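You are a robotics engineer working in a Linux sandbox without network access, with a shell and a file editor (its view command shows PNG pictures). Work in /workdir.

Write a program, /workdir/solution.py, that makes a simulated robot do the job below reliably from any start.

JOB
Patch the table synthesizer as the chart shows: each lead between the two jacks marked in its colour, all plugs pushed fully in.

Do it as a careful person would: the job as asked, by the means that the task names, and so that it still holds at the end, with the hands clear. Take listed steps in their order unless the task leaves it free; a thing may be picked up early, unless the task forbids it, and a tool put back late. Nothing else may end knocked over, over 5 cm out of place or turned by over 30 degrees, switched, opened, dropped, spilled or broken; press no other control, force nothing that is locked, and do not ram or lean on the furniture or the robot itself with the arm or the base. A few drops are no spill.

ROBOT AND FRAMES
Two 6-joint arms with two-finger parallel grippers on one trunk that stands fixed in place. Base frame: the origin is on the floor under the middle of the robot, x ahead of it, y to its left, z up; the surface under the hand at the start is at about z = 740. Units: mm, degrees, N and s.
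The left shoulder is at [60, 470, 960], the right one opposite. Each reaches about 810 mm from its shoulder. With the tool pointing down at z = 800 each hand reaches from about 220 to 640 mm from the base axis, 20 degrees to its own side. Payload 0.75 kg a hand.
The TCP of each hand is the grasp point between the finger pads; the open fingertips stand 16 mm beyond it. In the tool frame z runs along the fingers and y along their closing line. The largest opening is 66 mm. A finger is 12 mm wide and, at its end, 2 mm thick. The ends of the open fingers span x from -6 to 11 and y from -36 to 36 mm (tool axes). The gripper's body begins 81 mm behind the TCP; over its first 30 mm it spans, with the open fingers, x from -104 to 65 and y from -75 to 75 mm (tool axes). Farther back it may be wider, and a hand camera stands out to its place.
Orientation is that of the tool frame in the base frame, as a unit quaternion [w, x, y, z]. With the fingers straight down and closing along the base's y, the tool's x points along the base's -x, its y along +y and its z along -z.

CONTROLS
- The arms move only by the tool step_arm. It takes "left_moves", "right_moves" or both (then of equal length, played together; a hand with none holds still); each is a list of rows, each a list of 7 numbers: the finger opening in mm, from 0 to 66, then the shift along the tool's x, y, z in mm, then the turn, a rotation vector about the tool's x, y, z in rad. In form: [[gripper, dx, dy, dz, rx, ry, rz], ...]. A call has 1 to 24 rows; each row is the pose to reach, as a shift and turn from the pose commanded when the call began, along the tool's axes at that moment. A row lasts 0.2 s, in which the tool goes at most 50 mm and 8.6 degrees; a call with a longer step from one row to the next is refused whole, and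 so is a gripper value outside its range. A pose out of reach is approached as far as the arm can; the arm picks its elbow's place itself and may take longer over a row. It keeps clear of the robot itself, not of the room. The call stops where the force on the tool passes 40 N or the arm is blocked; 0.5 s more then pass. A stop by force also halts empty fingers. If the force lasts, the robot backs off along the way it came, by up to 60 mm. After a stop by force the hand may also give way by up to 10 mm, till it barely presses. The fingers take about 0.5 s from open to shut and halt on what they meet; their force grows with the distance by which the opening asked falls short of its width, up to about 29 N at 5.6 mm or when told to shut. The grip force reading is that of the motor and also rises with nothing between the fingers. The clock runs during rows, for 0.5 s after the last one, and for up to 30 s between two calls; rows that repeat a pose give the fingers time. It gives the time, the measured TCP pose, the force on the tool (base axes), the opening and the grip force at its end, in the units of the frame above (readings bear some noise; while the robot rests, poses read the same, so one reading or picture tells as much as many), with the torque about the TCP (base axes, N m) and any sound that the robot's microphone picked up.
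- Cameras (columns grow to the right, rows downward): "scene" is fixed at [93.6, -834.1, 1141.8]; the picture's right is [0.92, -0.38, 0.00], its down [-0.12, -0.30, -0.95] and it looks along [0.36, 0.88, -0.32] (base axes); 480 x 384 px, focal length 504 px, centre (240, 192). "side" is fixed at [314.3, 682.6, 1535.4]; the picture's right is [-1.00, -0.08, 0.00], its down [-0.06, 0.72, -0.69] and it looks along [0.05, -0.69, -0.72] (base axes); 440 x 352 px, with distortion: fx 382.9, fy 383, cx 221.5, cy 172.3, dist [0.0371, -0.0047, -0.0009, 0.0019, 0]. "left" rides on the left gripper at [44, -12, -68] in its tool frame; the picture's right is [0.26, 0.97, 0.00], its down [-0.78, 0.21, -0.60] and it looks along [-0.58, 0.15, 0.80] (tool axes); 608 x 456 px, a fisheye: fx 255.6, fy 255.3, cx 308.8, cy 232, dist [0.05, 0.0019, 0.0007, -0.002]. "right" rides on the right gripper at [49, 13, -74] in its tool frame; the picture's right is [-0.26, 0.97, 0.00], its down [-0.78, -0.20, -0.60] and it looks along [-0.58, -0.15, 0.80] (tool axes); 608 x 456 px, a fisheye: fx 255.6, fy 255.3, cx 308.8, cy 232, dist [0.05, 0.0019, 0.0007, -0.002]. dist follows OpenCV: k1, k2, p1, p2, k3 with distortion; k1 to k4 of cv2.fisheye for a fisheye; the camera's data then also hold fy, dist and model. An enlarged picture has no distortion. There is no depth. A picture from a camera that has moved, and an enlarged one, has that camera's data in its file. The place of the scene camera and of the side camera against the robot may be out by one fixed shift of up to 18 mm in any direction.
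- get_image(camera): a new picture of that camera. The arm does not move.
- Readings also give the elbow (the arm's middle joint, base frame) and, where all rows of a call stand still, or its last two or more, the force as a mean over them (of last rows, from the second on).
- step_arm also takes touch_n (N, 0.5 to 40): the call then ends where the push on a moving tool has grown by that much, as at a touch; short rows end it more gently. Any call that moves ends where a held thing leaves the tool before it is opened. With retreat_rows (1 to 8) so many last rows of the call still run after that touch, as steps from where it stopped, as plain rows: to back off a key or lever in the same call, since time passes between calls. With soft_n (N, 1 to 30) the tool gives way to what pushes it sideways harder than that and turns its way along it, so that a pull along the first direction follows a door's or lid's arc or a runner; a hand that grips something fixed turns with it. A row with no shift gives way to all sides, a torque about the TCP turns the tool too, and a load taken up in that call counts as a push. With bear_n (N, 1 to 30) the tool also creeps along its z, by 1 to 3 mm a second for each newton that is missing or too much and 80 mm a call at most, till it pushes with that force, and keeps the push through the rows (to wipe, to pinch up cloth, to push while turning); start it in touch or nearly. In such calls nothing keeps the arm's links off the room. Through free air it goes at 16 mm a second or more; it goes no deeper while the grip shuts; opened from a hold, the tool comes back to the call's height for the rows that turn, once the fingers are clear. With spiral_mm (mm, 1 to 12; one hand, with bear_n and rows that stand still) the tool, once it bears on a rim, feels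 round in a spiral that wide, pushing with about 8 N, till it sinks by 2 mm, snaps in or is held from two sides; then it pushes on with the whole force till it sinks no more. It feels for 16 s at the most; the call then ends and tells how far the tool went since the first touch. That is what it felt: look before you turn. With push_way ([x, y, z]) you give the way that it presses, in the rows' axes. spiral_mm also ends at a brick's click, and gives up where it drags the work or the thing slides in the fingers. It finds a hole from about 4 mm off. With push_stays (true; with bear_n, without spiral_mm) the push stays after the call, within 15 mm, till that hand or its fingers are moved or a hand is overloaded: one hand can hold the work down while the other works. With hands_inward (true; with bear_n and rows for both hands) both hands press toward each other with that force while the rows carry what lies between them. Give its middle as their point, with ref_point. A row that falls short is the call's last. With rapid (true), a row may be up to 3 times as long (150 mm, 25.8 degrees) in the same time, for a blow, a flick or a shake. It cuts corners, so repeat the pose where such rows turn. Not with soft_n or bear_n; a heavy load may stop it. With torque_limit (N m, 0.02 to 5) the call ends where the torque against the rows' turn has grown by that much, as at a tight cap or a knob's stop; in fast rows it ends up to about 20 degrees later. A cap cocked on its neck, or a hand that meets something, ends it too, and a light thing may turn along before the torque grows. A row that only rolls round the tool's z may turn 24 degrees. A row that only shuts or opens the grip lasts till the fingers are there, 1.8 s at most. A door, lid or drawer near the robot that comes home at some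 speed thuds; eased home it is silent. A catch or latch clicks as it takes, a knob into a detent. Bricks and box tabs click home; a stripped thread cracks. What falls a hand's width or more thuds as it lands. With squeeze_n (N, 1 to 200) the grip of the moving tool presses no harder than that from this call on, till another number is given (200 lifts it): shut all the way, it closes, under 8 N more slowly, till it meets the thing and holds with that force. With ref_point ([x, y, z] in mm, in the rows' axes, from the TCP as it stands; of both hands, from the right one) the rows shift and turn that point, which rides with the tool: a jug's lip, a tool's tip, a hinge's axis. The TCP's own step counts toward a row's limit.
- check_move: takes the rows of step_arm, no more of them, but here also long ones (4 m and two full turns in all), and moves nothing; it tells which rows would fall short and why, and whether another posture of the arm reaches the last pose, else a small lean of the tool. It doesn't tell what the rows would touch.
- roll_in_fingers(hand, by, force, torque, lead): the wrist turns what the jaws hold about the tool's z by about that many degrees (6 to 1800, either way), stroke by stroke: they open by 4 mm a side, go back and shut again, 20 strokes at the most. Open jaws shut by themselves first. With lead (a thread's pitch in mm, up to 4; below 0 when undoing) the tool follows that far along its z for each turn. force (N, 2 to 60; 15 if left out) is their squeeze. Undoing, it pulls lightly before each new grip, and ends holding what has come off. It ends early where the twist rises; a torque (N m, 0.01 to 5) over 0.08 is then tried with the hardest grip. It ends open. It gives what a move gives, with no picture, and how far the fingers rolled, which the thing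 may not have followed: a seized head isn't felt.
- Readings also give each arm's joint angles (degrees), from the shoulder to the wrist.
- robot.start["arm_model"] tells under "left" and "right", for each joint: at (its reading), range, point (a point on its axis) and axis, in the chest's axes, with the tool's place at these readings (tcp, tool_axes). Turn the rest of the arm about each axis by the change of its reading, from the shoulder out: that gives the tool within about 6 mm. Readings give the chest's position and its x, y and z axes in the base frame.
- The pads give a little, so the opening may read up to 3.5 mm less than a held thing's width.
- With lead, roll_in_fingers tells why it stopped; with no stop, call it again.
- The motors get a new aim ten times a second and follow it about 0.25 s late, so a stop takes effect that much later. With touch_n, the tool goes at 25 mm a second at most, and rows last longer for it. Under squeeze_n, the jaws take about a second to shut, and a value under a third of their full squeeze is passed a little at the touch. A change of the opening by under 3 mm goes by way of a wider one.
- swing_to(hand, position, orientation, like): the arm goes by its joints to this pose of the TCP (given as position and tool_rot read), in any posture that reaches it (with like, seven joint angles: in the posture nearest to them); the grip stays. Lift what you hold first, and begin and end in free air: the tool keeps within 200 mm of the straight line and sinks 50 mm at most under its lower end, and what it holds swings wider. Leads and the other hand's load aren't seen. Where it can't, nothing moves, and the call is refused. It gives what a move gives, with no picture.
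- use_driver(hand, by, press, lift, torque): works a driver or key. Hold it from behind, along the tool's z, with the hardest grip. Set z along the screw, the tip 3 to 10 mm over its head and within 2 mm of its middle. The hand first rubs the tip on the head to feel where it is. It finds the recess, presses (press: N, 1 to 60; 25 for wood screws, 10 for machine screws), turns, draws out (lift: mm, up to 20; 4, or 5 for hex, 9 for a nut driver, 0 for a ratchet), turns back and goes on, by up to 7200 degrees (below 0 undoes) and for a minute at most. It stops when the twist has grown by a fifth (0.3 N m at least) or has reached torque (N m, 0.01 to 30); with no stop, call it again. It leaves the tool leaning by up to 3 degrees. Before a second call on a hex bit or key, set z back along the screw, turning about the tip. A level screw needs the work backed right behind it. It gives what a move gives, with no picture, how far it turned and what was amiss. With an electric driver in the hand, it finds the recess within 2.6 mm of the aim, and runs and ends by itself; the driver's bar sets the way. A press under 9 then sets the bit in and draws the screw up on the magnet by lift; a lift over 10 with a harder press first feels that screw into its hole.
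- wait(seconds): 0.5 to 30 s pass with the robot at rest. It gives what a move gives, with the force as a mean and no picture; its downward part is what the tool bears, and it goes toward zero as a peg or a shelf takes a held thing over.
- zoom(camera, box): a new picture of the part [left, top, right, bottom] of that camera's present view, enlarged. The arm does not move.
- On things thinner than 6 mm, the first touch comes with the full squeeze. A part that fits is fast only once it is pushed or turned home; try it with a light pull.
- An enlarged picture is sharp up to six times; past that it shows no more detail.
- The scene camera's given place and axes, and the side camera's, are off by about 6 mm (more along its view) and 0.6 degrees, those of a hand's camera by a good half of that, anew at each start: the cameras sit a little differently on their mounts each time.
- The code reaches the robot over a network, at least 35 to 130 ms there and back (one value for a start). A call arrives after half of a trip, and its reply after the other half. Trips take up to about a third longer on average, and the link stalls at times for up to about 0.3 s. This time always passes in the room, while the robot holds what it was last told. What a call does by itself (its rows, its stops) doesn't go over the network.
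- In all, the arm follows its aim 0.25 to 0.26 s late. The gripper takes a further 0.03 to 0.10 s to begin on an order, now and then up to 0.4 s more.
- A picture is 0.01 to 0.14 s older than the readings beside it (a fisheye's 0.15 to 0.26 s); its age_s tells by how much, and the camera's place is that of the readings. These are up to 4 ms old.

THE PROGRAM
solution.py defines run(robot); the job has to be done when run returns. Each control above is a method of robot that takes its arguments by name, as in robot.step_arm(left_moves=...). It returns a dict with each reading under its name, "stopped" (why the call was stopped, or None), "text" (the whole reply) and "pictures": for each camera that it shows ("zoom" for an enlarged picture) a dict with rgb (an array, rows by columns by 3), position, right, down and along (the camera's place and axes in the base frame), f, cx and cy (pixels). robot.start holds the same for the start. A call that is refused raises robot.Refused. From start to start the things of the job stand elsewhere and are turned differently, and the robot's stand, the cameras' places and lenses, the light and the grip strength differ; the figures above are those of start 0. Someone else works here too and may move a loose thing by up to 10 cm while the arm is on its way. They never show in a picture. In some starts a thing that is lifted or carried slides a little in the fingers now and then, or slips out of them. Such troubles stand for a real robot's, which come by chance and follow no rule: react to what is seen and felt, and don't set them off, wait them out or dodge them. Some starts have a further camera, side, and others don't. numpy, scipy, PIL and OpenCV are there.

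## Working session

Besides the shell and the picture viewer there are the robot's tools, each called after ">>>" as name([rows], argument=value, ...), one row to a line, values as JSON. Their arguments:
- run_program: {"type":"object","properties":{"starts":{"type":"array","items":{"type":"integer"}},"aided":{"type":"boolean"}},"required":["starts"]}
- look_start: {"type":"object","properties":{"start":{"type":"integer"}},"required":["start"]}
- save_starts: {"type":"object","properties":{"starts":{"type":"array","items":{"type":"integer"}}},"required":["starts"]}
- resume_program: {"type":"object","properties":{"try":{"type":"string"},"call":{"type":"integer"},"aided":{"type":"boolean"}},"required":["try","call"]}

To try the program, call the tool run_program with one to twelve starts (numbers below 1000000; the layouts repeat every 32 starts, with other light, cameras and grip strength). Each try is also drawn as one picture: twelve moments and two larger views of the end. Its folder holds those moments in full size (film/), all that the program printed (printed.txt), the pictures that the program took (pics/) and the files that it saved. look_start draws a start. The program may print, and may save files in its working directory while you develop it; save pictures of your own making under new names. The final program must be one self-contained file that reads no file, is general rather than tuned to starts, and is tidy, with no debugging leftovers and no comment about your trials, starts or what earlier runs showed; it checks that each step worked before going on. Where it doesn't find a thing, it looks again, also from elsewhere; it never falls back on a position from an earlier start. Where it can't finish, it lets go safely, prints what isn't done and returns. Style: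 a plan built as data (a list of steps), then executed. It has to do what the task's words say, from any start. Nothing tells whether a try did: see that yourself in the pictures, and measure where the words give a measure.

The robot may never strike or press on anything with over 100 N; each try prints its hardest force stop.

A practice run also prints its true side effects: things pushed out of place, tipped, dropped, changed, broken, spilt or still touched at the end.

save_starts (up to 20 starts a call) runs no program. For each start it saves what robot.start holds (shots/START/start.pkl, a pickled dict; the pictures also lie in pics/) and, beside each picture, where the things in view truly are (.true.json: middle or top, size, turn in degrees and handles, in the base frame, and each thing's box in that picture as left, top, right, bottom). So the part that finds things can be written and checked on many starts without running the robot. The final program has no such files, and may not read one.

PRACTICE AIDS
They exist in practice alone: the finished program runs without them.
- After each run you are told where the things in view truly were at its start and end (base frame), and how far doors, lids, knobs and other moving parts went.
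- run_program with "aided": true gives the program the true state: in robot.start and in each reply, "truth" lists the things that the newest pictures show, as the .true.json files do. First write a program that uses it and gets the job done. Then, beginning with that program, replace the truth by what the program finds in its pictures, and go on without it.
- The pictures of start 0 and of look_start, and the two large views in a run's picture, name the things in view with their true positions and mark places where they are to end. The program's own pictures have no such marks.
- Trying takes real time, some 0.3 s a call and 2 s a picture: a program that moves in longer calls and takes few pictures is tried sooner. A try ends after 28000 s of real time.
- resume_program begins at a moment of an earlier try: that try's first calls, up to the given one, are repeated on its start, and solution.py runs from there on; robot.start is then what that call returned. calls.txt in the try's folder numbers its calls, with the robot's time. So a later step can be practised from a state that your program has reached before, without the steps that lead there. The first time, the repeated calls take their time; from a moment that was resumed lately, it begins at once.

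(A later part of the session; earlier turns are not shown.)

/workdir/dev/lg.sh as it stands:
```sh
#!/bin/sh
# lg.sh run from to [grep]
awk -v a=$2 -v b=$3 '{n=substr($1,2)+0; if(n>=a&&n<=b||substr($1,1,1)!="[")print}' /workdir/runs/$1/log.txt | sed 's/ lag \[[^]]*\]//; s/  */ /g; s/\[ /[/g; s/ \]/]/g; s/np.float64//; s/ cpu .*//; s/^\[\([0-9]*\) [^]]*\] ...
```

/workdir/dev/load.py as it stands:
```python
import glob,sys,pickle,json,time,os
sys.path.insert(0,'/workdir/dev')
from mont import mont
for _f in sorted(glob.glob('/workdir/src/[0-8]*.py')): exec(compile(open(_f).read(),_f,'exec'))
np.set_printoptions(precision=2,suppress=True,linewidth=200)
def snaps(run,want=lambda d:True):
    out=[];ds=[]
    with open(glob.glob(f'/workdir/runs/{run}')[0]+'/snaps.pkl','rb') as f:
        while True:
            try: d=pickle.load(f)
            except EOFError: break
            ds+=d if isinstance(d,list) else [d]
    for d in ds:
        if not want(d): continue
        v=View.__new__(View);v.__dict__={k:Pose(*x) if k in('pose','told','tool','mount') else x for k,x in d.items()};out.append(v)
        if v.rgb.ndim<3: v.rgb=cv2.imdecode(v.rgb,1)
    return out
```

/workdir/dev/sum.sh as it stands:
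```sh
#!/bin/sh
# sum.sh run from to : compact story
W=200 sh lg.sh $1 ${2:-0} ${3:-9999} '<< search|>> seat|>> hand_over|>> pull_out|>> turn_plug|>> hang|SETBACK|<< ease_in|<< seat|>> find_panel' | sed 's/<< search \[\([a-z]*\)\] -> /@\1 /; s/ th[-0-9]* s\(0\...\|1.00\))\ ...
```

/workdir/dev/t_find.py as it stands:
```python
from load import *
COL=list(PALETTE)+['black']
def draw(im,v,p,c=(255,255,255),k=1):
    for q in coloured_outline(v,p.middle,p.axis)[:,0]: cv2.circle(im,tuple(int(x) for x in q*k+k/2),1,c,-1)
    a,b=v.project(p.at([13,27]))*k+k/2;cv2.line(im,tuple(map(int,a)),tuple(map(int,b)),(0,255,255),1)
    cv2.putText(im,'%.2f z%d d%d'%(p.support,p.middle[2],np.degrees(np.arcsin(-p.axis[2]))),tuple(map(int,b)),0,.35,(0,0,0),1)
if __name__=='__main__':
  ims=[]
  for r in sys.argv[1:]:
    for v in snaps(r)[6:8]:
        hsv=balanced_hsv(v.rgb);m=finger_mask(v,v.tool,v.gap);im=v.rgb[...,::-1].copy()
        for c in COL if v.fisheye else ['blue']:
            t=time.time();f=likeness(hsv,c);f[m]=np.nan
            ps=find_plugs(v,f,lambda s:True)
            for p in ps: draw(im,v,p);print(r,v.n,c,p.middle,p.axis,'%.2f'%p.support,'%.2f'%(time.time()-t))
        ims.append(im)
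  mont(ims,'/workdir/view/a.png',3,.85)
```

View /workdir/view/a.png

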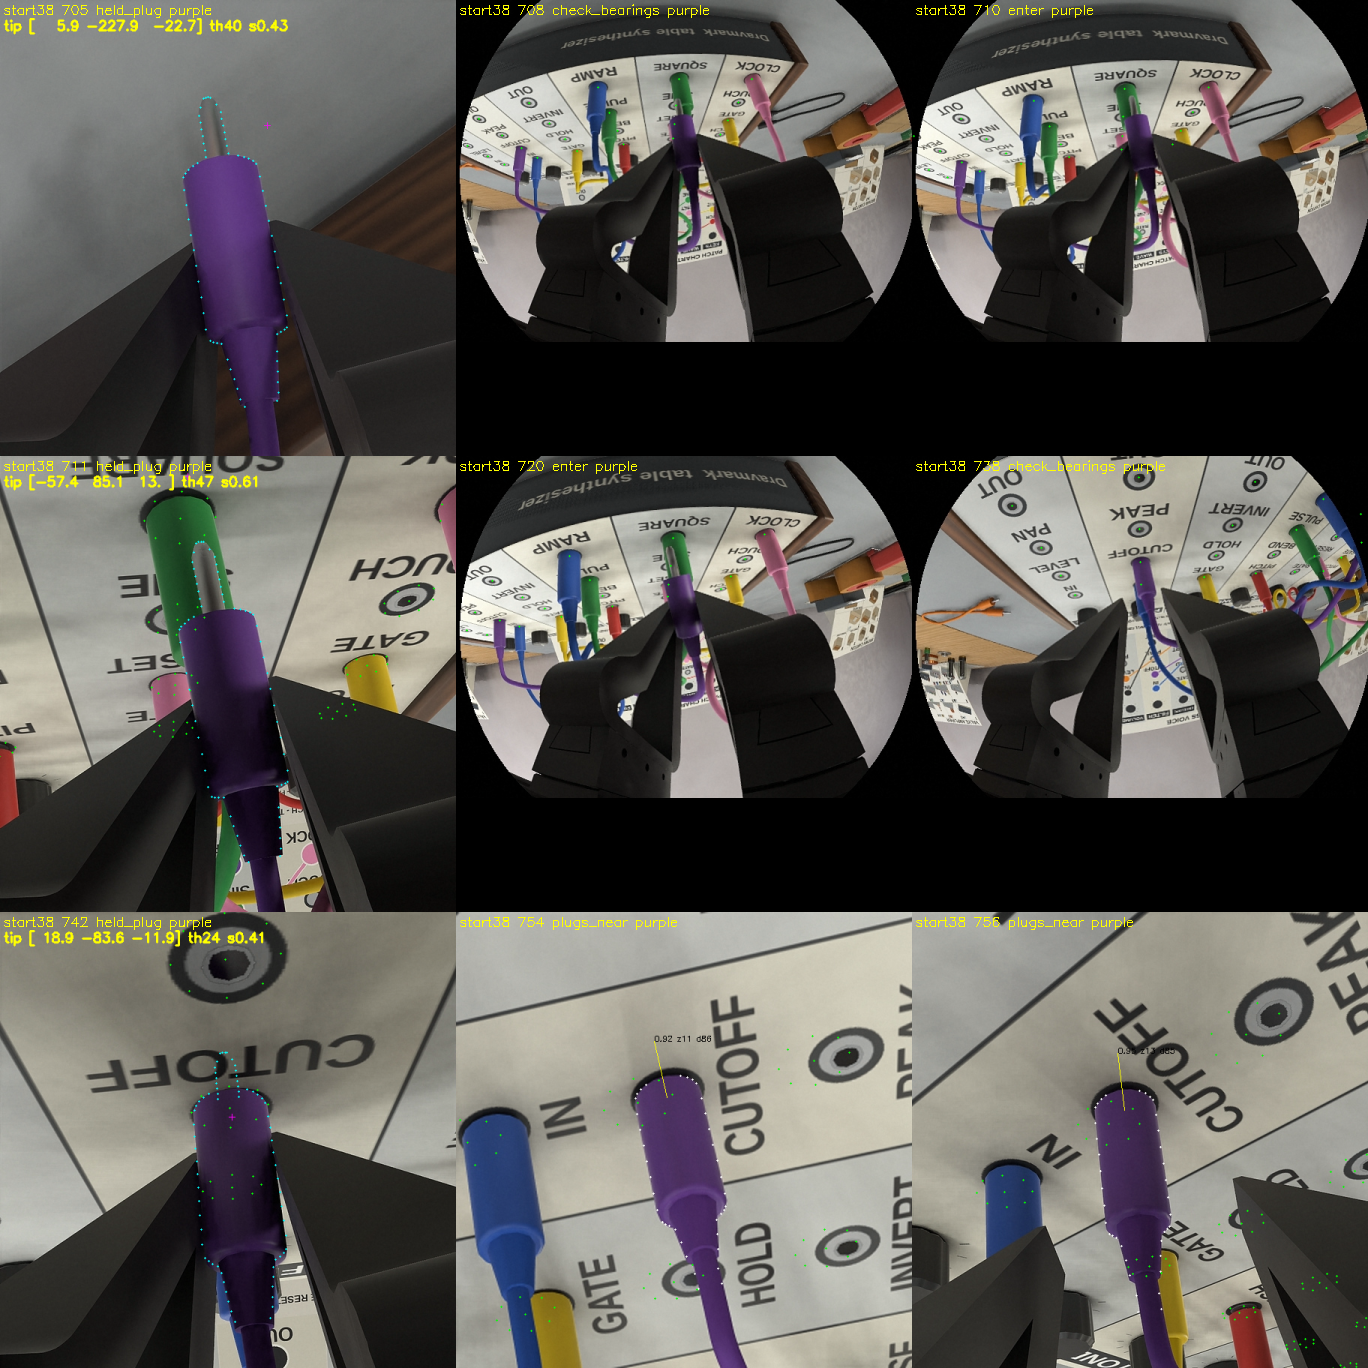

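```bash
cd /workdir/dev; f(){ W=200 sh lg.sh $1 $2 $3 | sed 's/array//g; s/strain 0.0//; s/.pace.: //; s/.push.: //; s/Plug//g' | cut -c1-170; echo; }; f 018_start38 229 239 | grep -v "plugs_near"; f 018_start45 372 381 | grep -v grasp; f 018_start45 600 604| grep -v grasp; f 018_start56 746 750 | grep -v grasp; python3 show.py 018_start45 373-381 601-604 018_start56 747-750
```

```text
229 << grasp [l, ([79.9 234.4 -38.7] [-0.19 0.78 -0.59] th-162 s0.91)] -> [5.6, Pose([81. 235. -27.] z[-0.32 -0.42 -0.85])]
229 << grasp [r, ([79.9 234.4 -38.7] [-0.19 0.78 -0.59] th-162 s0.91)] -> [inf, None]
229 << search [yellow] -> [l, ([79.9 234.4 -38.7] [-0.19 0.78 -0.59] th-162 s0.91)]
229 >> pick [l, ([79.9 234.4 -38.7] [-0.19 0.78 -0.59] th-162 s0.91), yellow]
229 << grasp [l, ([79.9 234.4 -38.7] [-0.19 0.78 -0.59] th-162 s0.91)] -> [5.6, Pose([81. 235. -27.] z[-0.32 -0.42 -0.85])]
230 l move [86.6 245.8 -11.9] err [-1.1 -0.5 -1.] [-0.3 0.1 0.2] F [1.8, -0.4, 1.0] gap 31.9 0.1  {'rest': 1, 'opening': 32}
231 << sight [l, ([79.9 234.4 -38.7] [-0.19 0.78 -0.59] th-162 s0.91), yellow] -> ([79.8 234.6 -39.6] [-0.21 0.76 -0.61] th-161 s0.92)
231 << grasp [l, ([79.8 234.6 -39.6] [-0.21 0.76 -0.61] th-161 s0.92)] -> [0.5, Pose([81. 228. -32.] z[0.04 0.13 -0.99])]
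232 l move [78.5 227.5 -11.3] err [-0.9 -1. -0.4] [-0.1 0. -0.1] F [2.0, -0.3, 1.1] gap 31.9 0.1  {'rest': 1, 'opening': 32}
233 << sight [l, ([79.8 234.6 -39.6] [-0.21 0.76 -0.61] th-161 s0.92), yellow] -> ([79.9 233.7 -40.6] [-0.21 0.8 -0.56] th-160 s0.88)
233 << grasp [l, ([79.9 233.7 -40.6] [-0.21 0.8 -0.56] th-160 s0.88)] -> [6.7, Pose([81. 234. -29.] z[-0.32 -0.42 -0.85])]
234 l move [87.6 244.3 -12.7] err [-0.1 -1.3 0.1] [-0.2 0.2 -0.1] F [2.0, -0.4, 1.7] gap 31.9 0.2  {'rest': 1, 'opening': 32}
235 << sight [l, ([79.9 233.7 -40.6] [-0.21 0.8 -0.56] th-160 s0.88), yellow] -> ([80. 234.6 -39.8] [-0.2 0.81 -0.55] th-160 s0.93)
235 << grasp [l, ([80. 234.6 -39.8] [-0.2 0.81 -0.55] th-160 s0.93)] -> [0.8, Pose([82. 227. -34.] z[-0.14 0.24 -0.96])]
236 l move [85.6 224.1 -11.5] err [1.2 -1. 1.1] [-0.2 -0.2 0.] F [2.5, -0.6, 2.0] gap 31.9 0.1 strain 0.3 {'rest': 1, 'opening': 32}
237 << sight [l, ([80. 234.6 -39.8] [-0.2 0.81 -0.55] th-160 s0.93), yellow] -> ([80.2 234.7 -39.8] [-0.21 0.77 -0.6] th-161 s0.96)
237 << grasp [l, ([80.2 234.7 -39.8] [-0.21 0.77 -0.6] th-161 s0.96)] -> [9.3, Pose([80. 236. -28.] z[-0.15 -0.51 -0.85])]
238 l move [83. 248.5 -11.6] err [0.4 -0.8 0.4] [-0. -0.1 0.1] F [1.5, -0.7, 1.0] gap 31.9 0.1  {'rest': 1, 'opening': 32}
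239 << sight [l, ([80.2 234.7 -39.8] [-0.21 0.77 -0.6] th-161 s0.96), yellow] -> ([78.5 235.5 -39.4] [-0.2 0.81 -0.55] th-160 s0.88)
239 SETBACK patch yellow - the plug is out of reach

372 l move [19.4 184. 32.3] err [3.4 0.8 0.3] [0. 0. -0.1] F [0.7, -0.1, 2.1] gap 31.7 0.1  {'rest': 1, 'opening': 32}
373 << plugs_near [l, [16.06 186.08 3.26], blue] -> [([16.4 188.5 -1.4] [0. 0.58 -0.82] th180 s0.90)]
373 << sight [l, ([16.1 186.1 3.3] [0.02 0.59 -0.81] th179 s0.89), blue] -> ([16.4 188.5 -1.4] [0. 0.58 -0.82] th180 s0.90)
374 l move [17.3 185.5 13.4] err [0.9 -0.1 0.1] [0.3 0.3 -0.] F [0.2, -1.0, 1.8] gap 20.7 0.0  {'opening': 21, 12}
375 l move [19.4 185.1 8.2] err [2.8 -0.3 12.9] [-0.4 -0.6 -0.2] F [-5.8, 4.5, 26.5] gap 22.0 4.6  {8, ([0., 0., 0.])}
376 l move [19.2 185.2 8.1] err [2.6 -0.3 12.9] [-0.4 -0.9 -0.2] F [-2.9, 3.4, 29.7] gap 21.8 3.0  {8, ([-2. , 0.4, -2.])}
377 << plugs_near [l, [16.43 188.53 -1.43], blue] -> [([16.5 191.8 -31.5] [-0.07 0.4 -0.91] th-176 s0.84)]
377 << sight [l, ([16.4 188.5 -1.4] [0. 0.58 -0.82] th180 s0.90), blue] -> ([16.5 191.8 -31.5] [-0.07 0.4 -0.91] th-176 s0.84)
378 l move [18.2 185.5 8.6] err [4.4 -13. 13.4] [-1.8 -2. 0.] F [4.4, -8.0, 19.5] gap 20.5 0.0  {8, ([0., 0., 0.])}
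379 l move [17.8 185.7 8.5] err [4. -12.8 13.3] [-1.8 -2. 0.3] F [8.8, -11.5, 20.9] gap 19.8 0.0  {8, ([-2., 2., -2.])}
380 << plugs_near [l, [13.5 201.87 -1.43], blue] -> [([16.4 191.8 -31.9] [-0.08 0.42 -0.91] th-175 s0.84)]
380 << sight [l, ([13.5 201.9 -1.4] [0. 0.58 -0.82] th180 s0.00), blue] -> ([16.4 191.8 -31.9] [-0.08 0.42 -0.91] th-175 s0.84)
381 l move [8.8 201. -9.6] err [0. 0. 0.] [0. 0. 0.] F [0.0, -0.7, 1.9] gap 0.0 25.6  {'opening': 0, 'squeeze_n': 200}
381 SETBACK patch blue - the fingers stand 0.0 mm apart, which is not a plug

600 << plugs_near [r, [28.86 -236.76 -49.5], black] -> [([34.1 -234. -42.] [-0.78 -0.41 -0.47] th-121 s0.83)]
600 << search [black] -> [r, ([34.1 -234. -42.] [-0.78 -0.41 -0.47] th-121 s0.83)]
600 >> pick [r, ([34.1 -234. -42.] [-0.78 -0.41 -0.47] th-121 s0.83), black]
601 r move [36. -234. -10.5] err [0.3 -0.8 1.4] [0.1 -0. 0.2] F [1.5, 0.0, 1.7] gap 31.9 0.1  {'rest': 1, 'opening': 32}
602 << plugs_near [r, [34.11 -233.96 -42.05], black] -> [([34.4 -232.4 -48.3] [-0.64 -0.55 -0.53] th-130 s0.49)]
602 << sight [r, ([34.1 -234. -42.] [-0.78 -0.41 -0.47] th-121 s0.83), black] -> ([34.4 -232.4 -48.3] [-0.64 -0.55 -0.53] th-130 s0.49)
603 r move [28.1 -236.7 -16.4] err [-0.7 0.2 1.6] [0.3 0.2 -0.3] F [1.1, 1.1, 2.5] gap 31.9 0.1  {'rest': 1, 'opening': 32}
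604 << plugs_near [r, [34.38 -232.44 -48.26], black] -> []
604 << sight [r, ([34.4 -232.4 -48.3] [-0.64 -0.55 -0.53] th-130 s0.49), black] -> None
604 SETBACK patch black - the plug is not where it was seen

747 << plugs_near [l, [113.23 260.92 -49.5], black] -> [([113.1 265.8 -43.5] [-0.25 -0.88 -0.41] th-149 s0.75)]
748 << plugs_near [l, [78.26 274.4 -49.5], black] -> [([114.3 266.8 -47.9] [-0.38 -0.92 0.12] th-72 s0.80), ([78.8 279.1 -41.1] [-0.27 -0.82 -0.5] th-152 s0.55)]
748 << search [black] -> [l, ([114.3 266.8 -47.9] [-0.38 -0.92 0.12] th-72 s0.80)]
748 >> pick [l, ([114.3 266.8 -47.9] [-0.38 -0.92 0.12] th-72 s0.80), black]
749 l move [117. 267.7 -16.] err [2.2 -0.2 -0.6] [-0.5 0. 0.1] F [1.2, -0.7, 2.1] gap 31.9 0.1  {'rest': 1, 'opening': 32}
750 << plugs_near [l, [114.3 266.77 -47.93], black] -> []
750 << sight [l, ([114.3 266.8 -47.9] [-0.38 -0.92 0.12] th-72 s0.80), black] -> None
750 SETBACK patch black - the plug is not where it was seen
```

View /workdir/view/a.png

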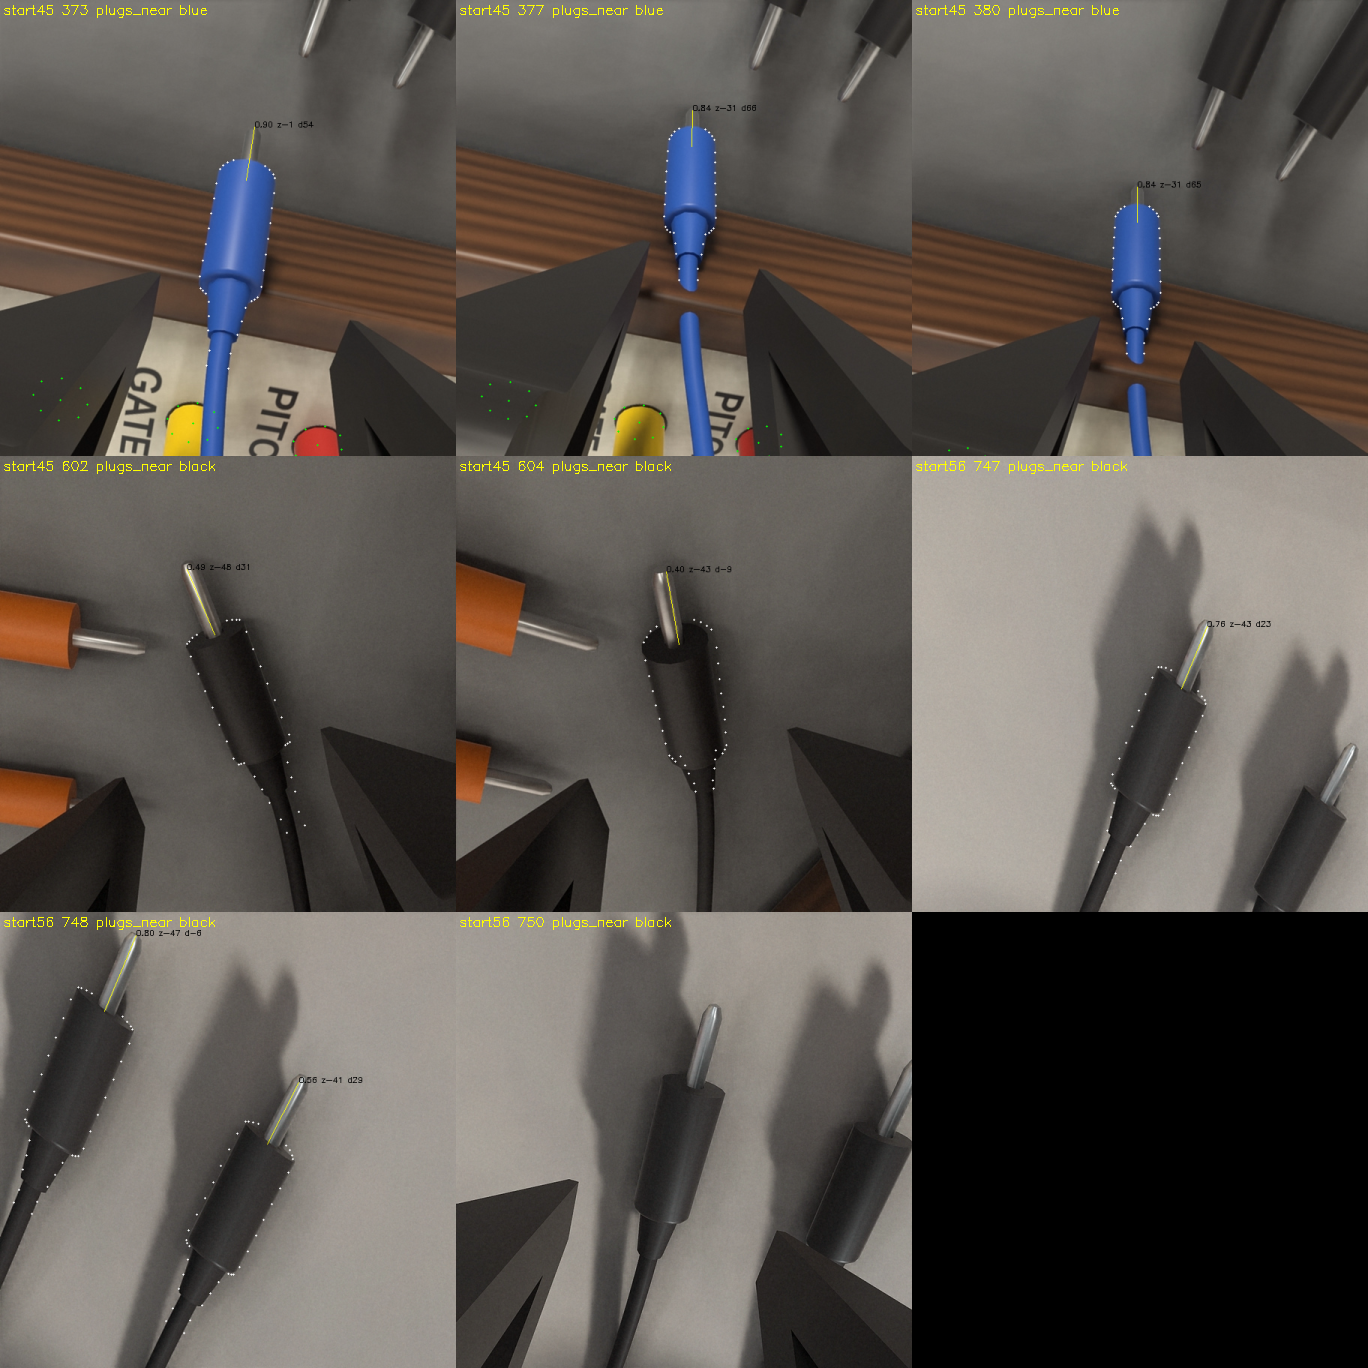

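```bash
cd /workdir/dev; sh sum.sh 018_start66 250 900; python3 show.py 018_start66 398-409
```

```text
T OK
262 @black [r, [100 -252 -48] [-0.45 -0.89 0.08] 0.71 turn 277 seat19r th43 T OK
294 @orange [r, [51 -278 -49] [0.21 0.98 0.02] 0.96 turn hang 313 seat21r th45 T OK
331 @orange [r, [69 -209 -48] [-0.89 -0.45 0.09] 0.89 turn 347 seat15r th40 T OK
365 @red [r, [-27 -266 -47] [-0.25 0.96 -0.13] 0.89 turn hang 385 seat8r th47 T OK
409 @red None 409 pull8l hang 418 SETBACK patch red - the lead could not be lifted
435 @red [r, [46 51 27] [-0.02 -0.04 -1.] 0.92 hang 450 SETBACK patch red - the lead could not be lifted
465 @red [r, [12 24 12] [-0.01 -0.07 -1.] 0.91 hang 480 seat8r th33 482 FINDPANEL T OK
515 @red [r, [59 -118 6.] [0.59 -0.81 -0.] 0.78 turn 531 seat0r th40 T OK
548 @yellow [l, [91 298 -44] [-0.05 -0.92 -0.39] 0.88 555 SETBACK patch yellow - the fingers stand 0.0 mm apart, which is not a plug
564 @yellow [l, [91 298 -44] [-0.08 -0.92 -0.38] 0.88 turn 581 SETBACK patch yellow - the plug lies askew in the fingers
594 @yellow [l, [11 233 -46] [-0.97 -0.15 -0.22] 0.84 turn 610 SETBACK patch yellow - the plug lies askew in the fingers
623 @yellow [l, [6. 239 -45] [-0.93 -0.19 -0.32] 0.89 hang 639 seat1l th39 T OK
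655 @yellow [l, [90 257 -45] [0.87 0.39 -0.32] 0.93 turn 672 SETBACK patch yellow - the plug lies askew in the fingers
685 @green [r, [-57 -215 -48] [0.16 0.98 -0.1] 0.93 turn hang 705 seat9r th42 T OK
721 @green [r, [43 -191 -32] [-0.14 -0.55 -0.82] 0.86 turn 738 seat6r th45 T OK
756 @purple [r, [152 -259 -48] [-0.18 0.98 0.05] 0.89 turn hang 777 seat17r th48 F T OK
805 @purple [r, [48 -207 -35] [-0.52 -0.47 -0.71] 0.92 turn 822 seat7r th44 T OK 
```

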